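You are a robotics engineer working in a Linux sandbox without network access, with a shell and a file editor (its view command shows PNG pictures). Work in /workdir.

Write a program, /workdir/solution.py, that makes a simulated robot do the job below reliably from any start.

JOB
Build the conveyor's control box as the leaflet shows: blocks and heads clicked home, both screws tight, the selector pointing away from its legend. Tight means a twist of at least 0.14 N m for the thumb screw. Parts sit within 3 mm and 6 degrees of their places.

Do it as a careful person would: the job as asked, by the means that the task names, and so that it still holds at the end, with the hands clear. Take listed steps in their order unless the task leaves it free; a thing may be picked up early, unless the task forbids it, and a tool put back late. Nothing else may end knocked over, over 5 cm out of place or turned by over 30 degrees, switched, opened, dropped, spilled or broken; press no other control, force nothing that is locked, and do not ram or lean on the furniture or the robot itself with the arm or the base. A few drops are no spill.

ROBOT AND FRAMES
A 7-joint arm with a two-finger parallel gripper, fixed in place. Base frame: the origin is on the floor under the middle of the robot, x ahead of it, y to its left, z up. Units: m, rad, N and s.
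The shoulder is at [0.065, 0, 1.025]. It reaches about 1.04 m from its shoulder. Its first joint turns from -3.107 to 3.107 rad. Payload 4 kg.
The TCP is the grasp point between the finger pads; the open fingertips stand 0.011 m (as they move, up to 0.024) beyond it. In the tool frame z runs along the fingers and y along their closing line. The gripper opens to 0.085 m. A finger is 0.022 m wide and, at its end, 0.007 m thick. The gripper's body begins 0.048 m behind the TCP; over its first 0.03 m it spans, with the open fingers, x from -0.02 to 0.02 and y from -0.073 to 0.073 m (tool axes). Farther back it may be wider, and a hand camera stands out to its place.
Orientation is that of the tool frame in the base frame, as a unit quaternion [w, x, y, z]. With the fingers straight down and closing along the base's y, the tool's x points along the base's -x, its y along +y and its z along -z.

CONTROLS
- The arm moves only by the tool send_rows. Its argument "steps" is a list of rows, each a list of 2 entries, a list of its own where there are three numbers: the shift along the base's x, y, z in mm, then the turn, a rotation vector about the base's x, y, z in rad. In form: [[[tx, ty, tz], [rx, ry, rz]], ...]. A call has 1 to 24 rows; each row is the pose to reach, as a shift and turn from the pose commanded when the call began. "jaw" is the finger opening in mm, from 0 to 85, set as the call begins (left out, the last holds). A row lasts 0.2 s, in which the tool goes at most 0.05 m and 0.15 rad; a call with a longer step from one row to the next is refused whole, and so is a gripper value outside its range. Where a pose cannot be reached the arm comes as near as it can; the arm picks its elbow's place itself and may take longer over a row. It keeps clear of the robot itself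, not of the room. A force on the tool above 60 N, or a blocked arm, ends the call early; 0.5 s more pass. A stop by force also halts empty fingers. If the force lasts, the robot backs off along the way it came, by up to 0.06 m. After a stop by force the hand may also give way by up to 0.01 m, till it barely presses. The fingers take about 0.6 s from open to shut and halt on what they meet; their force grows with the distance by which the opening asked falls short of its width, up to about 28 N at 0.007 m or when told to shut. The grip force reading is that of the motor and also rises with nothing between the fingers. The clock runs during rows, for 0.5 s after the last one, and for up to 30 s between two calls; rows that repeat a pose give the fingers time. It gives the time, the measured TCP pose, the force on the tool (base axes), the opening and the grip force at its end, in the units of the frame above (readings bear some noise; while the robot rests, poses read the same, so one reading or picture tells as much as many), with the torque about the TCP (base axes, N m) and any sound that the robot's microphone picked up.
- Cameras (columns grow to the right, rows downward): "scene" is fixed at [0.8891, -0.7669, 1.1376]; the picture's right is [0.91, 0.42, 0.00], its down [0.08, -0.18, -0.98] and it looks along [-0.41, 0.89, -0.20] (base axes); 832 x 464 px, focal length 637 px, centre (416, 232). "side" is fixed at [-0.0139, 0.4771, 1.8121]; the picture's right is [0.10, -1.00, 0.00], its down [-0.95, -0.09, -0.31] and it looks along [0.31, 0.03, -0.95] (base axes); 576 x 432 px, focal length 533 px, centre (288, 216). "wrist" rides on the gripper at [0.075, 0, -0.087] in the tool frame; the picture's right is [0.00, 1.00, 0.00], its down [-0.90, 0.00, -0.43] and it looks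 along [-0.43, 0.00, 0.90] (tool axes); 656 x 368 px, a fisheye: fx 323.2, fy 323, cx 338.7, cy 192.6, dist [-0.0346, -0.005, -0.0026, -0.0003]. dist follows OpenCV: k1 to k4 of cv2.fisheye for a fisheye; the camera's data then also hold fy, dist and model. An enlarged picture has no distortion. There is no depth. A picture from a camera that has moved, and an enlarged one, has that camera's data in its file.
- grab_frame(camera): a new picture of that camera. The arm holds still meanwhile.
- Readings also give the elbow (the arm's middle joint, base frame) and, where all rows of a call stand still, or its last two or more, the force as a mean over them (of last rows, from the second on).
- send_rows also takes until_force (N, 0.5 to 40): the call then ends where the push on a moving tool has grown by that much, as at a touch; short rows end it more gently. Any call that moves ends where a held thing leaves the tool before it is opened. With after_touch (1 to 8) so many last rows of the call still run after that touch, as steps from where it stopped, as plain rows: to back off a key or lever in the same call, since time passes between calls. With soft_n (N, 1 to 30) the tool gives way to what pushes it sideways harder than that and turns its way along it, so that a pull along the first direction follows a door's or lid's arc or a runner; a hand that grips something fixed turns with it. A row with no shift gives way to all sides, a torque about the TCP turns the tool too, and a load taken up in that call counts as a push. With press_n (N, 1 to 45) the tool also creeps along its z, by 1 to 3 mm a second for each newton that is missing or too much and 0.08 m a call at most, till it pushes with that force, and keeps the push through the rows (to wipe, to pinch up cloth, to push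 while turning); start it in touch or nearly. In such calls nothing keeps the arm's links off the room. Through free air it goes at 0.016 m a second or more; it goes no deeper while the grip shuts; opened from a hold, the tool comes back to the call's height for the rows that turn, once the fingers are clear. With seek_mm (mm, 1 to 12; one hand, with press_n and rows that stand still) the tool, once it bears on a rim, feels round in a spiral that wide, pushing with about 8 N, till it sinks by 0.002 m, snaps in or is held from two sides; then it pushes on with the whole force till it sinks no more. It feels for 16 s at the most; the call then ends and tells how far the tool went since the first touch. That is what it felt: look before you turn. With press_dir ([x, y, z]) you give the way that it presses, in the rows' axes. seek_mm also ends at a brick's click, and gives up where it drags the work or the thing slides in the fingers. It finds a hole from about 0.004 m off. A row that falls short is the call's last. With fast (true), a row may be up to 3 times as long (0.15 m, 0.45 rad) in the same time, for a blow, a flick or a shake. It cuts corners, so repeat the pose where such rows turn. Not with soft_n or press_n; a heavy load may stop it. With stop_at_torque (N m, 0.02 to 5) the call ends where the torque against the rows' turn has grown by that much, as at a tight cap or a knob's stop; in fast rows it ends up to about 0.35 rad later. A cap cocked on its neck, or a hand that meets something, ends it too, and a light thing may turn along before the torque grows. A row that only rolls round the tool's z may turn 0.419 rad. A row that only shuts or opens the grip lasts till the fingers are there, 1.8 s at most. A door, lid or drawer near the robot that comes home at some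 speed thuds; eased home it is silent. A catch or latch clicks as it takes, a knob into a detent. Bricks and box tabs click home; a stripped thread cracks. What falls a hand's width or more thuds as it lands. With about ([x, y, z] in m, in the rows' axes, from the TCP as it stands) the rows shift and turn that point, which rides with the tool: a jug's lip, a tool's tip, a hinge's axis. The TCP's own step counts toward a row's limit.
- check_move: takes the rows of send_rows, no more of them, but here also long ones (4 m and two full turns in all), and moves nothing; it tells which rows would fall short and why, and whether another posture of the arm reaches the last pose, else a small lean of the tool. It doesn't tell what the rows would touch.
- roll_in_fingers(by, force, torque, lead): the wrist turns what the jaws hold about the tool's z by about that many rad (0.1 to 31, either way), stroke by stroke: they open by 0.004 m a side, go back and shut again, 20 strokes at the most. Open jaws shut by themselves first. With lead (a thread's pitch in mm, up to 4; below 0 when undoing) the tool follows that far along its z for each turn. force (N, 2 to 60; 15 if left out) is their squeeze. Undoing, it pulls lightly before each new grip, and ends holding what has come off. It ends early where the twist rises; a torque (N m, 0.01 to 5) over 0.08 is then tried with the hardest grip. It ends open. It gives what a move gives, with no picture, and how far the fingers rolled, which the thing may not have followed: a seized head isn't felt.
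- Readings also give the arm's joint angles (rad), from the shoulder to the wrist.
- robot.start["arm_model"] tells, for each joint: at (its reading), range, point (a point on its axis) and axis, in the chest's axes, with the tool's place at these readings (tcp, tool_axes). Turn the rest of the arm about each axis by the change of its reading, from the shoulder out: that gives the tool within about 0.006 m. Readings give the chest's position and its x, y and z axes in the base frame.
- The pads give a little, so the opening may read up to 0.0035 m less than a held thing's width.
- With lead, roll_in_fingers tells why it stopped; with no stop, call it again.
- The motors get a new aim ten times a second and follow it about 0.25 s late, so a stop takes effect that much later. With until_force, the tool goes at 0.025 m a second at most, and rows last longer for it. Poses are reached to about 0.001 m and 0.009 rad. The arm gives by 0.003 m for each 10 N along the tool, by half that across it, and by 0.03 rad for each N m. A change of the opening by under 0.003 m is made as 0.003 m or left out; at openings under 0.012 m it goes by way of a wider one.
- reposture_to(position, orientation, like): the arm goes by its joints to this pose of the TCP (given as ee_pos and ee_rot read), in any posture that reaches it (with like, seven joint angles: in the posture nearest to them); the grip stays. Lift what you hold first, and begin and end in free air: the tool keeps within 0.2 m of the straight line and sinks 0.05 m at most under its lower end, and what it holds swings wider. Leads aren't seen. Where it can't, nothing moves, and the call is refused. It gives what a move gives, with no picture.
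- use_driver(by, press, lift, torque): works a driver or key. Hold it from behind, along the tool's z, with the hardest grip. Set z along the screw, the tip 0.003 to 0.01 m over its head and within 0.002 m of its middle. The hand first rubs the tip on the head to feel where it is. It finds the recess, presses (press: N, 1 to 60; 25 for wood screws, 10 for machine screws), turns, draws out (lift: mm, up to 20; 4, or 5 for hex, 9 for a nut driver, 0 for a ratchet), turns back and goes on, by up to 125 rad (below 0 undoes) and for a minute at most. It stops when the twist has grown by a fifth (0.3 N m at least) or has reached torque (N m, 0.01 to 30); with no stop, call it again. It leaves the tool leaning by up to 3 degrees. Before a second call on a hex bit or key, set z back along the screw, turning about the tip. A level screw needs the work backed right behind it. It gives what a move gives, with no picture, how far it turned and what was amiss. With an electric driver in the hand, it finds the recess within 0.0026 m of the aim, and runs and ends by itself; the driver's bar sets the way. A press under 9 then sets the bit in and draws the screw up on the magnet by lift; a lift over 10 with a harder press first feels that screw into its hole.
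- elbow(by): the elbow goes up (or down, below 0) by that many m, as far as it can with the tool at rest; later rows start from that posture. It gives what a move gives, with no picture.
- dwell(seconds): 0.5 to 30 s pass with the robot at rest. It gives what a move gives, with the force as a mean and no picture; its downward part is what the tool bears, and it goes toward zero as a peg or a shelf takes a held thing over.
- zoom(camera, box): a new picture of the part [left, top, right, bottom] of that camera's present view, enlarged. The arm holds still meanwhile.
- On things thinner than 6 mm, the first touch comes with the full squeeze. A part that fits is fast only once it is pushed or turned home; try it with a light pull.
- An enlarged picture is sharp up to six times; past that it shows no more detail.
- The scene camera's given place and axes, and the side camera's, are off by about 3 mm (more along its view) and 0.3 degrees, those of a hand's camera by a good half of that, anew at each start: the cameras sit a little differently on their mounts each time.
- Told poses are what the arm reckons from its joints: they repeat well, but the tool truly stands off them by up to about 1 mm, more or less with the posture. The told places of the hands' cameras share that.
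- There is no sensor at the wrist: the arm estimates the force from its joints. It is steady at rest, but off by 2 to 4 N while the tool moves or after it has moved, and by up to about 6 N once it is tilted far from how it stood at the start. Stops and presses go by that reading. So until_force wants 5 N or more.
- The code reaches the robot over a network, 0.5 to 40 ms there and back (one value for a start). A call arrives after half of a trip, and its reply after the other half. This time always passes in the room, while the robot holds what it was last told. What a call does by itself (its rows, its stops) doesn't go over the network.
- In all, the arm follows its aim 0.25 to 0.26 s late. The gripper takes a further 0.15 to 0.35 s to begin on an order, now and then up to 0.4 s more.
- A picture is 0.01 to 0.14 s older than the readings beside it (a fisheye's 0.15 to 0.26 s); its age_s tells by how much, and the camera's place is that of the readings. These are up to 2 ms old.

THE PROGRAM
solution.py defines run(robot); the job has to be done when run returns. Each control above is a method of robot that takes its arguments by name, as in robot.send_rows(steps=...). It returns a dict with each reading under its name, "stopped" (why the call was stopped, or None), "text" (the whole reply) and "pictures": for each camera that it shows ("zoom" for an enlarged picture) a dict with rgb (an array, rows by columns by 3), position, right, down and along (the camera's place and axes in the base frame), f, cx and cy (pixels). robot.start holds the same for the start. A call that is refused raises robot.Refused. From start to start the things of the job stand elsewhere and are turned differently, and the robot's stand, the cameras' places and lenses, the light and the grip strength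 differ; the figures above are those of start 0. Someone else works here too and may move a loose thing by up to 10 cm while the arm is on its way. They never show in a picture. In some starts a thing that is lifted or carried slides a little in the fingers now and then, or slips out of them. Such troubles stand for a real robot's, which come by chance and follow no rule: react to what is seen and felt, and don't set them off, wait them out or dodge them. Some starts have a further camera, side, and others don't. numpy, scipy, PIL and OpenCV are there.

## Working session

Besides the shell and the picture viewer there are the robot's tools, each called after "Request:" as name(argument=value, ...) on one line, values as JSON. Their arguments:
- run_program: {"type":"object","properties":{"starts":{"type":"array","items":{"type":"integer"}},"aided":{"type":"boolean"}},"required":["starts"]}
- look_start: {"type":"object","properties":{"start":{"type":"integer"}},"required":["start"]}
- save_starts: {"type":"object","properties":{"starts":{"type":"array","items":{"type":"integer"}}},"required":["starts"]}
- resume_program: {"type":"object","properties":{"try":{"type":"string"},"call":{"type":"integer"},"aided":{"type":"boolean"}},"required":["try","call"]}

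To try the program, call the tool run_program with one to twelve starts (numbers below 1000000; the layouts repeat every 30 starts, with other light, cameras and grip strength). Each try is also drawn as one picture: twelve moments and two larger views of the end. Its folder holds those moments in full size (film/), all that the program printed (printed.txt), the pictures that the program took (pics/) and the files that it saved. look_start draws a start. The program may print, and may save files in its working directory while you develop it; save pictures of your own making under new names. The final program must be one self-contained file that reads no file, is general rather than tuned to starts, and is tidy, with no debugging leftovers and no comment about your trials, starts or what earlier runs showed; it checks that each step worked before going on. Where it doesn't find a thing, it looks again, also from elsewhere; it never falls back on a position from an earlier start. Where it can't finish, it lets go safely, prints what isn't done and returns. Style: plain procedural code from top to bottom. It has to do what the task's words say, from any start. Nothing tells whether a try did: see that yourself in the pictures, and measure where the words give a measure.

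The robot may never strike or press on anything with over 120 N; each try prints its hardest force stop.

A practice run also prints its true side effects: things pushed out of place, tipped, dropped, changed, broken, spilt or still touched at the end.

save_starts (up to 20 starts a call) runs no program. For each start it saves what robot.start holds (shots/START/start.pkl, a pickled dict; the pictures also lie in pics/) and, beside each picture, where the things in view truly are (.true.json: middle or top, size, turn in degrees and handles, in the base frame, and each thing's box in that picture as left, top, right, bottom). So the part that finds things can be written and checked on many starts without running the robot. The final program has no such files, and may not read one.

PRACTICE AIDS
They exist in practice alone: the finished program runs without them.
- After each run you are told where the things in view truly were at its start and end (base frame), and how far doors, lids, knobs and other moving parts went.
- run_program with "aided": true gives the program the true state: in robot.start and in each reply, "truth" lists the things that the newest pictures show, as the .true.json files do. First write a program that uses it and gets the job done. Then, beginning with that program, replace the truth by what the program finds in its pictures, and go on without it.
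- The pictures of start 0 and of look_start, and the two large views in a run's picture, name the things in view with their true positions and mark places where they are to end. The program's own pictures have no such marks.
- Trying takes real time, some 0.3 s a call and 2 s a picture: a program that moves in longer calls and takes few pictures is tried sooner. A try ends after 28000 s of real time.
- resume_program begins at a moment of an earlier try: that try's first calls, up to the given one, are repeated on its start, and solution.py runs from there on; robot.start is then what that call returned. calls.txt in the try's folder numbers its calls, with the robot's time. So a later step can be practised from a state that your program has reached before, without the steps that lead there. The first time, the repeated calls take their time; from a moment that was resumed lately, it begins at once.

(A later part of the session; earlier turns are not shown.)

View /tmp/a.png

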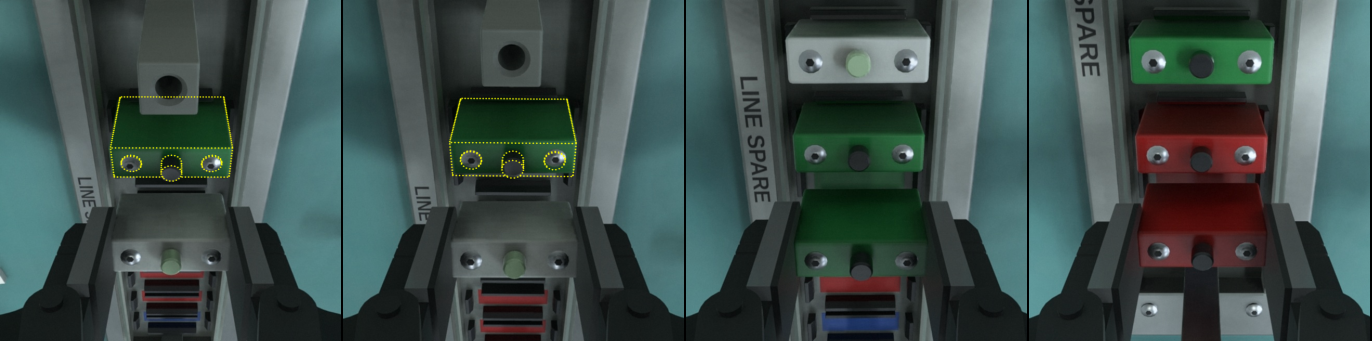

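```bash
cd /workdir && ls src dev && wc -l src/* && cat src/70_work.py
```

```text
dev:
E0.npy
build.py
cal1.py
dims.py
edit.py
fk.py
hooks.py
kept.py
layouts.py
lib0.py
lying_test.py
mont.py
plan_test.py
rec.py
rec2.py
rect.py
t_base.py
t_geom.py
t_p1.py
t_p2.py
t_p3.py
t_p4.py
t_survey.py
tri.py

src:
00_head.py
10_models.py
20_camera.py
30_fit.py
35_find.py
40_arm.py
45_move.py
50_look.py
60_plan.py
70_work.py
80_run.py
   91 src/00_head.py
  249 src/10_models.py
   77 src/20_camera.py
  153 src/30_fit.py
  213 src/35_find.py
  202 src/40_arm.py
   95 src/45_move.py
  325 src/50_look.py
  209 src/60_plan.py
  354 src/70_work.py
  154 src/80_run.py
 2122 total


# ---------------------------------------------------------------- picking and setting down

def set_jaw(opening):
    call('send_rows', steps=[STILL] * 2, jaw=min(opening / MM, 85))


def holding():
    held = state['held']
    return held and -4.5 * MM < gap() - held['width'] < 3 * MM + held.get('slack', 0)


def check_grip():
    if not holding():
        raise Mishap(f"the {state['held']['kind']} is not in the fingers")


def look_again(thing, views):
    """A thing's pose after a last look from where the hand stands; it must not have been moved."""
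    kind, middle = thing['kind'], middle_of(thing)
    screens = screens_of([other for other in things_but(thing) if is_large(other['kind'])], middle)
    view = close_up(middle + CUBE * 0.8 * SHAPES[kind]['radius'])
    T, share = fit(kind, thing['T'], [view], LYING * (1, 1, 0.2, 0.2, 0.2, 1), 1.5 * MM, screens)
    note('before grip', (T - thing['T'])[:3, 3] * 1000, round(share, 2))  #dev
    if share < 0.45 * thing['share'] or (apart(T, thing['T']) > (2.5 * MM, 0.1)).any():
        raise Mishap(f'the {kind} has been moved')
    return fit(kind, thing['T'], views + [view], UPRIGHT if is_level(T) else FREE / 20, MM, screens)[0]


def feel_down(kind, T, width):
    """Lets the fingertips down beside a thin plate till they touch what it lies on."""
    G = tool()
    set_jaw(width + 0.007)
    depths = np.arange(1, 4 if is_propped(kind, T) else 9) * MM
    reply = follow([shifted(G, -Z * depth) for depth in depths], 1, until_force=5)
    note('table touch', (hand_bottom(tool(), gap()) - np.array([T[2, 3], state['z']])) * 1000, reply['ft_force'], bool(reply['stopped']), len(depths))  #dev


def grip(thing, way, views):
    """Shuts the fingers on a thing with the planned grasp."""
    kind = thing['kind']
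    travel(thing['T'] @ inverse(way['H']) @ pose(p=-Z * APPROACH), way['opening'])
    T = look_again(thing, views)
    G = T @ inverse(way['H'])
    settle(G @ pose(p=-Z * 0.03), MM)
    move(paced(straight(tool(), G), 0.01), until_force=10)
    settle(G)
    if kind.endswith('plate'):
        feel_down(kind, T, way['width'] + way.get('slack', 0))
    set_jaw(0)
    H = inverse(tool()) @ T
    at = carry(H, way['at'])
    H = shifted(turned_about(H, turn(swing(H[:3, :3] @ way['line'], Y)), at), -Y * at[1])
    state['held'] = dict(way, kind=kind, H=H, clear=True)
    if kind != 'base':
        state['things'] = things_but(thing)
    note('gripped', round(gap() * 1000, 1), state['reading']['grasp_force'], state['reading']['ft_force'], (tool() - G)[:3, 3] * 1000)  #dev
    check_grip()


def lift(height):
    move(paced(straight(tool(), drawn_in(shifted(tool(), Z * height), 0.726)), 0.01))


def held_view(*points):
    """An enlarged picture of the held part and of some further points."""
    held = state['held']
    check_grip()
    corners = carry(tool() @ held['H'], SHAPES[held['kind']]['corners'] * 1.3)
    view = close_up(np.vstack((corners,) + points))
    keep('held', (view, held, state['base']))  #dev
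    return view


def measure_held(view):
    """Sees how the held part sits in the fingers. One picture tells little about depth, so the
    part counts as slid along the fingers only where that fits clearly better."""
    held, hand = state['held'], view['tool']
    kind, T = held['kind'], hand @ held['H']
    down = unit(hand[:3, :3].T @ -Z * (1, 0, 1))
    axes = hand[:3, :3] @ np.stack([np.cross(Y, down), Y, down], 1)
    pivot = carry(hand, Z * (tip_depth(held['width']) - 0.006))
    spin = 0.3 if kind == 'selector head' else 0.01

    def best_from(shifts, tips, give, reach):
        return best_fit(
            fit(kind, shifted(turned_about(T, turn(axes[:, 1] * tip), pivot), axes @ shift * MM),
                [view], np.r_[give, 0.01, 0.3, spin], reach, axes=axes)
            for shift, tip in product(shifts, np.array(tips) * MM / SHAPES[kind]['radius']))
    seen, share = best_from(product((-1.3, 0, 1.3), (-0.8, 0.8), [0]), [0],
                            (2 * MM, MM, (0.1 if 'block' in kind else 0.5) * MM), MM)
    first = share  #dev
    if share < SURE:
        slid, slid_share = best_from(product([0], (-0.7, 0.7), range(-3, 13, 3)), (-4, 0, 4),
                                     ((0.15 if 'block' in kind else 1) * MM, MM, 0.01), 1.5 * MM)
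        if slid_share > share + max(0.04, 0.15 - 25 * apart(slid, T)[0]):
            seen, share = slid, slid_share
    H = inverse(hand) @ seen  #dev
    state['last'] = np.r_[(carry(H, SHAPES[kind]['middle']) - carry(held['H'], SHAPES[kind]['middle'])) * 1000, np.degrees(turn_of(H[:3, :3] @ held['H'][:3, :3].T)), share, first]  #dev
    note('in hand', state['last'][:3].round(1), state['last'][3:6].round(1), round(share, 2), round(first, 2))  #dev
    if share > FAIR:
        held['H'] = inverse(hand) @ seen


def measure_base(view):
    """Brings the base's pose up to date from one picture."""
    base, held = state['base'], state['held']
    screens = [(SHAPES[held['kind']]['solids'], view['tool'] @ held['H'])] if held else []
    give = np.array([0.5 * MM, 0.5 * MM, 0.02 * MM, 0.0001, 0.0001, 0.007])
    fits = [fit('base', base['T'], [view], give, reach * MM, screens) for reach in (1.2, 4)]
    if best_fit(fits)[1] < 0.55:
        fits += [fit('base', base['T'] @ pose(p=(x * MM, y * MM, 0)), [view], give, 1.2 * MM, screens)
                 for x, y in product((-2, 0, 2), (-3, -1.5, 0, 1.5, 3))]
    T, share = best_fit(fits)
    note('base', (inverse(base['T']) @ T)[:2, 3] * 1000, np.degrees(turn_of(T[:3, :3] @ base['T'][:3, :3].T))[2].round(2), round(share, 2), len(fits))  #dev
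    if share < 0.38:
        raise Mishap('the base has been moved')
    base['T'] = T


def let_go():
    """Takes the load off, opens the fingers and draws them back; returns the thing let go."""
    load = call('send_rows', steps=[STILL] * 2)['ft_force'][2]
    if load > 4:
        follow([shifted(tool(), Z * (min(load, 30) - 2) * 0.33 * MM)], 1)
    thing = dict(kind=state['held']['kind'], T=tool() @ state['held']['H'], score=np.inf)
    set_jaw(gap() + 0.008)
    state['held'] = None
    follow(paced(straight(tool(), drawn_in(tool() @ pose(p=-Z * APPROACH), 0.726)), 0.012), 1)
    return thing


def fallen(thing):
    """A thing that was let go, where it is likely to have come to rest."""
    kind, T = thing['kind'], thing['T']
    if angle_between(T[:3, 2], Z) < 0.6:
        T = levelled(kind, T)
    below = cloud_of([other for other in state['things'] if is_large(other['kind'])])
    while bottom_of(kind, T) > state['z'] + MM and thing_room(kind, T, below) > 0:
        T = shifted(T, -Z * MM)
    return dict(thing, T=shifted(T, Z * max(0, state['z'] - bottom_of(kind, T))))


def lower(goal, start):
    """Goes down to a pose from a height above it, and a little farther, till something touches;
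    returns how far above the pose that is."""
    settle(shifted(goal, Z * start))
    follow([shifted(goal, Z * height) for height in np.arange(start - 2 * MM, -5 * MM, -2 * MM)],
           until_force=6)
    note('touch', (tool() - goal)[:3, 3] * 1000, state['reading']['ft_force'])  #dev
    check_grip()
    return tool()[2, 3] - goal[2, 3]


def set_down(place):
    """Sets the held part on the table."""
    held = state['held']
    travel(shifted(place @ inverse(held['H']), Z * 0.02))
    measure_held(held_view())
    G = place @ inverse(held['H'])
    G = shifted(G, Z * max(0, state['z'] - hand_bottom(G, held['width'])))
    lower(G, 6 * MM)
    state['things'].append(fallen(let_go()))


def put_aside():
    """Sets the held part down wherever there is room for it."""
    held, cloud = state['held'], cloud_of(state['things'])
    kind, T = held['kind'], tool() @ held['H']
    way = next(ways_by_table(kind, T, cloud, [held], 0.03), None)
    set_down(way['place'] if way else laid(kind, T[:3, :3], free_spots(kind, T, cloud)[0]))


def pulled(T, x, shift):
    """Where the base ends when its point at x is pulled: sideways it turns about a point beyond
    its middle."""
    lever = x + 0.084 ** 2 / x
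    along, across = T[:3, :2].T @ shift
    return shifted(turned_about(T, turn(Z * across / lever), carry(T, X * (x - lever))), T[:3, 0] * along)


def bring_base_near():
    """Slides the base toward the robot, end by end, till the hand can stand upright over both posts."""
    base, posts = state['base'], np.outer(POSTS, X) * MM
    for _ in range(5):
        if span_of(carry(base['T'], posts)).max() < 0.7:
            return
        views, cloud = inspect(base), cloud_of(things_but(base))
        T, whole = base['T'], cloud_of(state['things'])
        end = max(posts, key=lambda post: span_of(carry(T, post)))
        pull = outward(carry(T, end)) * (0.692 - span_of(carry(T, end)))
        options = [option for option in grasp_options('base', T) if option['at'] @ end > 0]
        for option, yaw in product(options, (0, -0.3, 0.3, -0.6, 0.6)):
            goal = pulled(T, option['at'][0], turn(Z * yaw) @ pull / np.cos(yaw))
            if (can_take(option, T, whole) and thing_room('base', goal, cloud) > 0
                    and can_put(option, goal, cloud, 0)):
                break
        else:
            break
        grip(base, option, views)
        move(paced(straight(tool(), goal @ inverse(state['held']['H'])), 0.004, 0.03), until_force=30)
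        base['T'] = levelled('base', let_go()['T'])
        locate_base()
    raise Mishap('the base is out of reach')


# ---------------------------------------------------------------- mounting

HOVER = 0.012
PITCH = 0.8 * MM
SCREW_TRAVEL = 5 * MM


def entry_of(kind):
    """How far above its seat a part first meets the box."""
    return dict(block=5, cover=50, screw=8, plate=4.3, head=13)[kind.split()[-1]] * MM


def snaps_home(kind):
    return kind.endswith(('block', 'head'))


def aim(seat):
    """Holds the part over its seat and measures both. Returns the tool pose that seats it, or
    None if the part has slid so that the hand no longer fits there."""
    held, base = state['held'], state['base']
    height = Z * (entry_of(held['kind']) + HOVER)
    if held['kind'] == 'cover':
        aside = base['T'][:3, 1] * -np.sign(base['T'][:3, 1] @ outward(base['T'][:3, 3])) * 0.08
        travel(drawn_in(shifted(base['T'] @ seat @ inverse(held['H']), height + aside)))
        measure_base(close_up(carry(base['T'], SHAPES['base']['corners'])))
    for _ in range(3):
        over = shifted(base['T'] @ seat @ inverse(held['H']), height)
        travel(over)
        view = held_view(carry(base['T'] @ seat, CUBE * (0.055, 0.05, 0)))
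        measure_held(view)
        if held['kind'] != 'cover':
            measure_base(view)
        goal = base['T'] @ seat @ inverse(held['H'])
        if (apart(shifted(goal, height), over) < (3 * MM, 0.04)).all():
            break
        release = shifted(base['T'] @ seat, Z * 4 * MM * (not snaps_home(held['kind'])))
        if not can_put(held, release, cloud_of(state['things']), 0.02):
            return None
    return goal


def push_home(goal):
    """Lowers the held part on its seat and presses it; returns whether it seems to be home."""
    kind, snaps = state['held']['kind'], state['snaps']

    def home():
        if snaps_home(kind):
            return state['snaps'] > snaps
        return tool()[2, 3] - goal[2, 3] < max(2.6 * MM, touch - 0.65 * entry_of(kind))
    touch = lower(goal, entry_of(kind) + 3 * MM)
    for seek in ({}, {'seek_mm': 2}):
        if not home():
            check_grip()
            reply = call('send_rows', steps=[STILL] * 8, press_dir=[0, 0, -1], press_n=24 if snaps_home(kind) else 8, **seek)
            note('pressed', seek, (tool() - goal)[:3, 3] * 1000, reply['ft_force'], state['snaps'] - snaps)  #dev
    return home()


def is_seated(thing, seat):
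    """Whether a part that merely rests on its seat lies there."""
    T, model = shifted(inverse(state['base']['T']) @ thing['T'], -seat), SHAPES[thing['kind']]
    lifts = (carry(T, model['corners']) - model['corners'])[:, 2]
    note('seated?', desc(T), 'rise %.1f %.1f' % (lifts.min() * 1000, lifts.max() * 1000))  #dev
    return (not snaps_home(thing['kind']) and np.abs(lifts).max() < 2.2 * MM
            and np.ptp(lifts) < 2.6 * MM and length(T[:2, 3]) < 2.5 * MM
            and (not model['turns'] or angle_between(T[:3, 0], X) < 0.07))


def seen_at(kind, seat):
    """A part that should be on its seat, as one picture from where the hand stands shows it."""
    base = state['base']
    view = close_up(carry(base['T'], seat + CUBE * (0.055, 0.05, 0)))
    keep('seat', (view, kind, seat, base))  #dev
    measure_base(view)
    play, shifts = 0.1 * MM, [(0, 0, up) for up in (0, 3, 6)]
    if kind.endswith('plate'):
        play, shifts = 2 * MM, shifts + list(product((-2.5, 2.5), (-2.5, 2.5), [2]))
    give = np.array([play, play, 0.01, 0.02, 0.02, 0.1])
    T, share = best_fit(fit(kind, base['T'] @ pose(p=seat + np.array(shift) * MM), [view], give, 1.5 * MM,
                            [(SHAPES['base']['solids'], base['T'])]) for shift in shifts)
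    note('seen at', desc(shifted(inverse(base['T']) @ T, -seat)), round(share, 2))  #dev
    return dict(kind=kind, T=T, share=share, score=np.inf)


def mount(seat):
    """Puts the held part on its seat and lets go; returns whether it is known to be there."""
    kind = state['held']['kind']
    for _ in range(3):
        goal = aim(seat)
        if goal is None:
            break
        if push_home(goal):
            thing = let_go()
            if snaps_home(kind):
                return True
            state['things'].append(thing)
            if kind != 'cover':
                thing.update(seen_at(kind, seat[:3, 3]))
                if thing['share'] > (GOOD if kind.endswith('plate') else FAIR) and is_seated(thing, seat[:3, 3]):
                    state['things'] = things_but(thing)
                    return True
            return False
        lift(entry_of(kind) + HOVER)
    put_aside()
    return False


def tighten(seat):
    """Turns a thumb screw down, stroke by stroke, till it takes the twist that is asked."""
    base, stroke = state['base'], 3.0
    lead = PITCH * stroke / (2 * np.pi)

    def at_head(roll):
        height = 17 * MM + tip_depth(0.018) - state['sunk']
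        return tool_pose(carry(base['T'], seat) + Z * height, np.zeros(3), roll)

    def go_to_head(roll):
        travel(shifted(at_head(roll), Z * 0.035), 0.03)
        measure_base(close_up(carry(base['T'], seat + CUBE * (0.06, 0.05, 0))))
        settle(shifted(at_head(roll), Z * 0.02), MM)
        move(paced(straight(tool(), at_head(roll)), 0.01), until_force=10)
    if state['sunk'] < SCREW_TRAVEL - 1.8 * lead:
        go_to_head(stroke / 2)
        while state['sunk'] < SCREW_TRAVEL - 1.8 * lead - 0.2 * MM:
            back = stroke / 2 - roll_of(tool())
            call('send_rows', steps=[[[0, 0, 0], [0, 0, s * back]] for s in np.linspace(0, 1, 11)], jaw=30)
            settle(at_head(stroke / 2), 0.7 * MM)
            rows = [[[0, 0, -s * lead / MM], [0, 0, -s * stroke]] for s in np.linspace(0, 1, 13)]
            call('send_rows', steps=rows, jaw=0, stop_at_torque=0.45)
            note('stroke', round(gap() * 1000, 1), (tool() - at_head(0))[:3, 3] * 1000, state['reading']['stopped'])  #dev
            if abs(gap() - 0.0185) > 3 * MM:
                raise Mishap('the screw is not in the fingers')
            state['sunk'] += lead
        set_jaw(0.03)
        lift(0.03)
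    for _ in range(6):
        go_to_head(0)
        settle(at_head(0))
        reply = call('roll_in_fingers', by=9, lead=PITCH / MM, torque=0.18, force=28)
        note('rolled', [line for line in reply['text'].splitlines() if 'rolled' in line], reply['stopped'])  #dev
        set_jaw(0.03)
        lift(APPROACH)
        screw = seen_at('screw', seat - Z * SCREW_TRAVEL)
        proud = (inverse(base['T']) @ screw['T'])[2, 3] - seat[2] + SCREW_TRAVEL
        if 'rose to the torque' in (reply['stopped'] or '') and proud < 2.5 * MM:
            return
    raise Mishap('the screw does not get tight')
```

```bash
cd /workdir && cat src/80_run.py src/00_head.py && cat dev/edit.py dev/build.py
```

```text
# ---------------------------------------------------------------- the job

STEPS = ([(kind, (x, 0, 12.5)) for x, kind in POCKETS] + [('cover', (0, 0, 12.1))]
         + [('screw', (x, 0, 58)) for x in POSTS]
         + [(plate, (x, 0, 66)) for x, plate, _ in BOSSES]
         + [(head, (x, 0, 57)) for x, _, head in BOSSES])


def candidates(kind, alike):
    """The listed things of a kind, first those in the way at the box, then the surest, and if asked
    also those that look like it."""
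    def suits(thing):
        return thing['kind'] == kind or alike and not (
            is_large(kind) or is_large(thing['kind']) or 'share' in thing
            or set(SHAPES[kind]['colours']).isdisjoint(SHAPES[thing['kind']]['colours']))

    def rank(thing):
        room = thing_room('base', state['base']['T'], cloud_of([thing]))
        return thing['kind'] != kind, room, -thing['score']
    return sorted(filter(suits, state['things']), key=rank)


def is_missing(kind):
    listed = [thing for thing in candidates(kind, False) if not thing.get('doubtful')]
    return len(listed) < state['left'][kind]


def find(kind, seat):
    """A part of this kind, looked at closely, and its pictures. One that is missing is looked for
    first, since it may be in the way."""
    for where in ('list', 'table', 'box', 'last'):
        if where in ('table', 'last'):
            locate_base()
            survey(state['base'])
        elif where == 'box' and GREY in SHAPES[kind]['colours'] and not is_large(kind):
            look_on_box(kind, seat)
        for thing in candidates(kind, where != 'list'):
            if where == 'list' and is_missing(kind):
                break
            try:
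                views = inspect(thing)
            except Mishap as mishap:
                note('find:', mishap)  #dev
                continue
            if thing['kind'] == kind and (where == 'last' or not is_missing(kind)):
                return thing, views
    raise Mishap(f'no {kind} is to be seen')


def fetch_and_mount(kind, seat):
    """Brings a part to its seat, setting it down on the way if it needs another grasp."""
    bring_base_near()
    for _ in range(6):
        thing, views = find(kind, seat)
        if is_seated(thing, seat):
            state['things'] = things_but(thing)
            return
        way = plan(kind, thing['T'], seat, cloud_of(things_but(thing)))
        way = way or awkward_grasp(thing)
        note('plan', round(way['cost'], 2), 'width %.0f/%.0f' % (way['width'] * 1000, way['opening'] * 1000), 'lean', length(lean_of(thing['T'] @ inverse(way['H']))).round(2), 'roll', roll_of(thing['T'] @ inverse(way['H'])).round(2), 'place' in way and desc(way['place']))  #dev
        grip(thing, way, views)
        lift(0.02)
        if 'place' in way:
            set_down(way['place'])
        elif 'seat' not in way:
            put_aside()
        elif mount(way['seat']):
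            return
    raise Mishap(f'the {kind} does not go on its seat')


def free_hand():
    """Sets down what the hand still holds, lists what it has lost, and takes the hand up."""
    if holding() and state['held']['kind'] != 'base':
        try:
            put_aside()
        except Mishap:
            if holding():
                follow(paced(straight(tool(), shifted(tool(), -Z * 0.2)), 0.005), until_force=6)
    if state['held']:
        thing = let_go()
        if thing['kind'] != 'base':
            state['things'].append(fallen(thing))
    if gap() < 0.027:
        set_jaw(0.03)
    rise(0.2)


def persist(step, *arguments):
    """Does a step, again after each mishap; returns whether it got done. A part that was heard
    to snap home is done with, whatever came after."""
    snaps = state['snaps']
    for attempt in range(8):
        state['vary'] = 0.5 * min(attempt, 2)
        try:
            if state['snaps'] > snaps:
                if state['held']:
                    let_go()
                return True
            if attempt:
                free_hand()
            if attempt and state['calibrated']:
                locate_base()
            if attempt in (3, 5) and state['calibrated']:
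                survey(state['base'])
            step(*arguments)
            return True
        except (Mishap, ValueError) as mishap:
            print(f'Trying again: {mishap}')
            note('MISHAP', mishap)  #dev
            if isinstance(mishap, ValueError): import traceback; note(traceback.format_exc())  #dev
    return False


def get_ready():
    if RESUME: return  #dev
    pictures = [view_of(state['robot'].start['pictures'][name]) for name in ('scene', 'wrist')]
    state['table'] = state['table'] or find_table(pictures)
    survey()
    calibrate()


def take_step(kind, seat):
    """Mounts one part and makes it one with the base; returns whether that worked."""
    checkpoint(len(state.get('mounted', [])), kind)  #dev
    if not persist(fetch_and_mount, kind, seat):
        return False
    if kind == 'screw':
        state['sunk'] = 0
        if not persist(tighten, seat):
            return False
        seat = seat - Z * SCREW_TRAVEL
    add_to_base(kind, seat)
    state['left'][kind] -= 1
    return kind != 'cover' or persist(locate_base)


def run(robot):
    lens = view_of(robot.start['pictures']['wrist'])
    state.update(robot=robot, reading=robot.start, aim=None, snaps=0, held=None, lens=lens,
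                 z=0.74, table=None, base={}, things=[], calibrated=False, mount_error=np.eye(4),
                 left={kind: SHAPES[kind]['count'] for kind, _ in STEPS})
    state['mount'] = inverse(tool()) @ lens['told']
    steps = list(STEPS)
    if RESUME: steps = steps[resumed():]  #dev
    if persist(get_ready):
        while steps and take_step(steps[0][0], np.array(steps[0][1]) * MM):
            del steps[0]
    checkpoint(len(STEPS) - len(steps), 'end')  #dev
    state['calibrated'] = False
    persist(free_hand)
    print('Not done: ' + ', '.join(kind for kind, _ in steps) if steps else 'The box is built.')
"""Builds the conveyor's control box: blocks, cover, thumb screws, legend plates, heads.

The hand camera finds every thing by fitting a small solid model to its pictures. Each part is
picked, measured in the fingers, set on its place under force control and looked at again.
A pose is a 4 x 4 matrix in the base frame; units are m, rad and N, shapes are given in mm.
"""
from functools import lru_cache
from itertools import combinations, islice, product

import cv2
import numpy as np
from scipy.linalg import block_diag
from scipy.optimize import least_squares
from scipy.spatial import cKDTree
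from scipy.spatial.transform import Rotation

MM = 0.001
X, Y, Z = np.eye(3)
DOWN = np.diag([-1.0, 1.0, -1.0])
SHOULDER = np.array([0.06, 0.0, 1.025])
UPPER_ARM, FOREARM, HAND_LENGTH = 0.4208, 0.3143, 0.3095

# What the program knows: the robot, its last reading, the table, the things seen, what is held.
state = {}


# ---------------------------------------------------------------- poses

def pose(R=np.eye(3), p=(0, 0, 0)):
    T = np.eye(4)
    T[:3, :3], T[:3, 3] = R, p
    return T


def turn(vector):
    return cv2.Rodrigues(np.asarray(vector, float))[0]


def turn_of(R):
    return Rotation.from_matrix(R).as_rotvec()


def inverse(T):
    return pose(T[:3, :3].T, -T[:3, :3].T @ T[:3, 3])


def carry(T, points):
    return np.asarray(points, float) @ T[:3, :3].T + T[:3, 3]


def shifted(T, shift):
    return pose(T[:3, :3], T[:3, 3] + shift)


def turned_about(T, R, point):
    return pose(R @ T[:3, :3], R @ (T[:3, 3] - point) + point)


def length(v):
    return np.linalg.norm(v, axis=-1)


def unit(v):
    return v / np.maximum(length(v), 1e-12)[..., None]


def wrap(angle):
    return (angle + np.pi) % (2 * np.pi) - np.pi


def angle_between(a, b):
    return np.arctan2(length(np.cross(a, b)), a @ b)


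def swing(a, b):
    """The rotation vector of the shortest turn from direction a to direction b."""
    axis = np.cross(a, b)
    return (unit(axis) if length(axis) > 1e-9 else X) * angle_between(a, b)


def bearing(point):
    return np.arctan2(point[1] - SHOULDER[1], point[0] - SHOULDER[0])


def span_of(point):
    return length((point - SHOULDER)[..., :2])


def outward(point):
    return unit((point - SHOULDER) * (1, 1, 0))

import re
def sub(f,a,b,n=1):
    p='/workdir/src/'+f+'.py'*(not f.endswith('.py')); s=open(p).read(); assert s.count(a)>=1,(f,a[:60]); assert n==0 or s.count(a)==n,(f,a[:60],s.count(a)); open(p,'w').write(s.replace(a,b))
def fn(f,name,new):
    p='/workdir/src/'+f+'.py'*(not f.endswith('.py')); s=open(p).read()
    m=re.search(r'^def %s\(.*?(?=^\S|\Z)'%name,s,re.S|re.M) if False else None
    i=s.index('\ndef %s('%name)+1; m=re.search(r'\n\n\n(?=\S)|\n*\Z',s[i:]); j=i+m.start()
    open(p,'w').write(s[:i]+new.strip('\n')+s[j:])
"""build.py            -> solution.py with dev hooks
   build.py final      -> without
   build.py RUN STEP   -> with hooks, resuming from that step's checkpoint (prints the call number)"""
import sys,glob,pickle,base64,zlib
src=''.join(open(f).read() for f in sorted(glob.glob('/workdir/src/*.py')))
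if sys.argv[1:]==['final']:
    src=''.join(l for l in src.splitlines(True) if not l.rstrip().endswith('#dev'))
else:
    src+=open('/workdir/dev/hooks.py').read()
    if len(sys.argv)==3:
        f=open(f'/workdir/runs/{sys.argv[1]}/checkpoints.pkl','rb')
        while True:
            c=pickle.load(f)
            if c[0]==int(sys.argv[2]): break
        src+='RESUME = %r\n'%base64.b64encode(zlib.compress(pickle.dumps(c))).decode(); print('call',c[1])
open('/workdir/solution.py','w').write(src); compile(src,'solution.py','exec')
```

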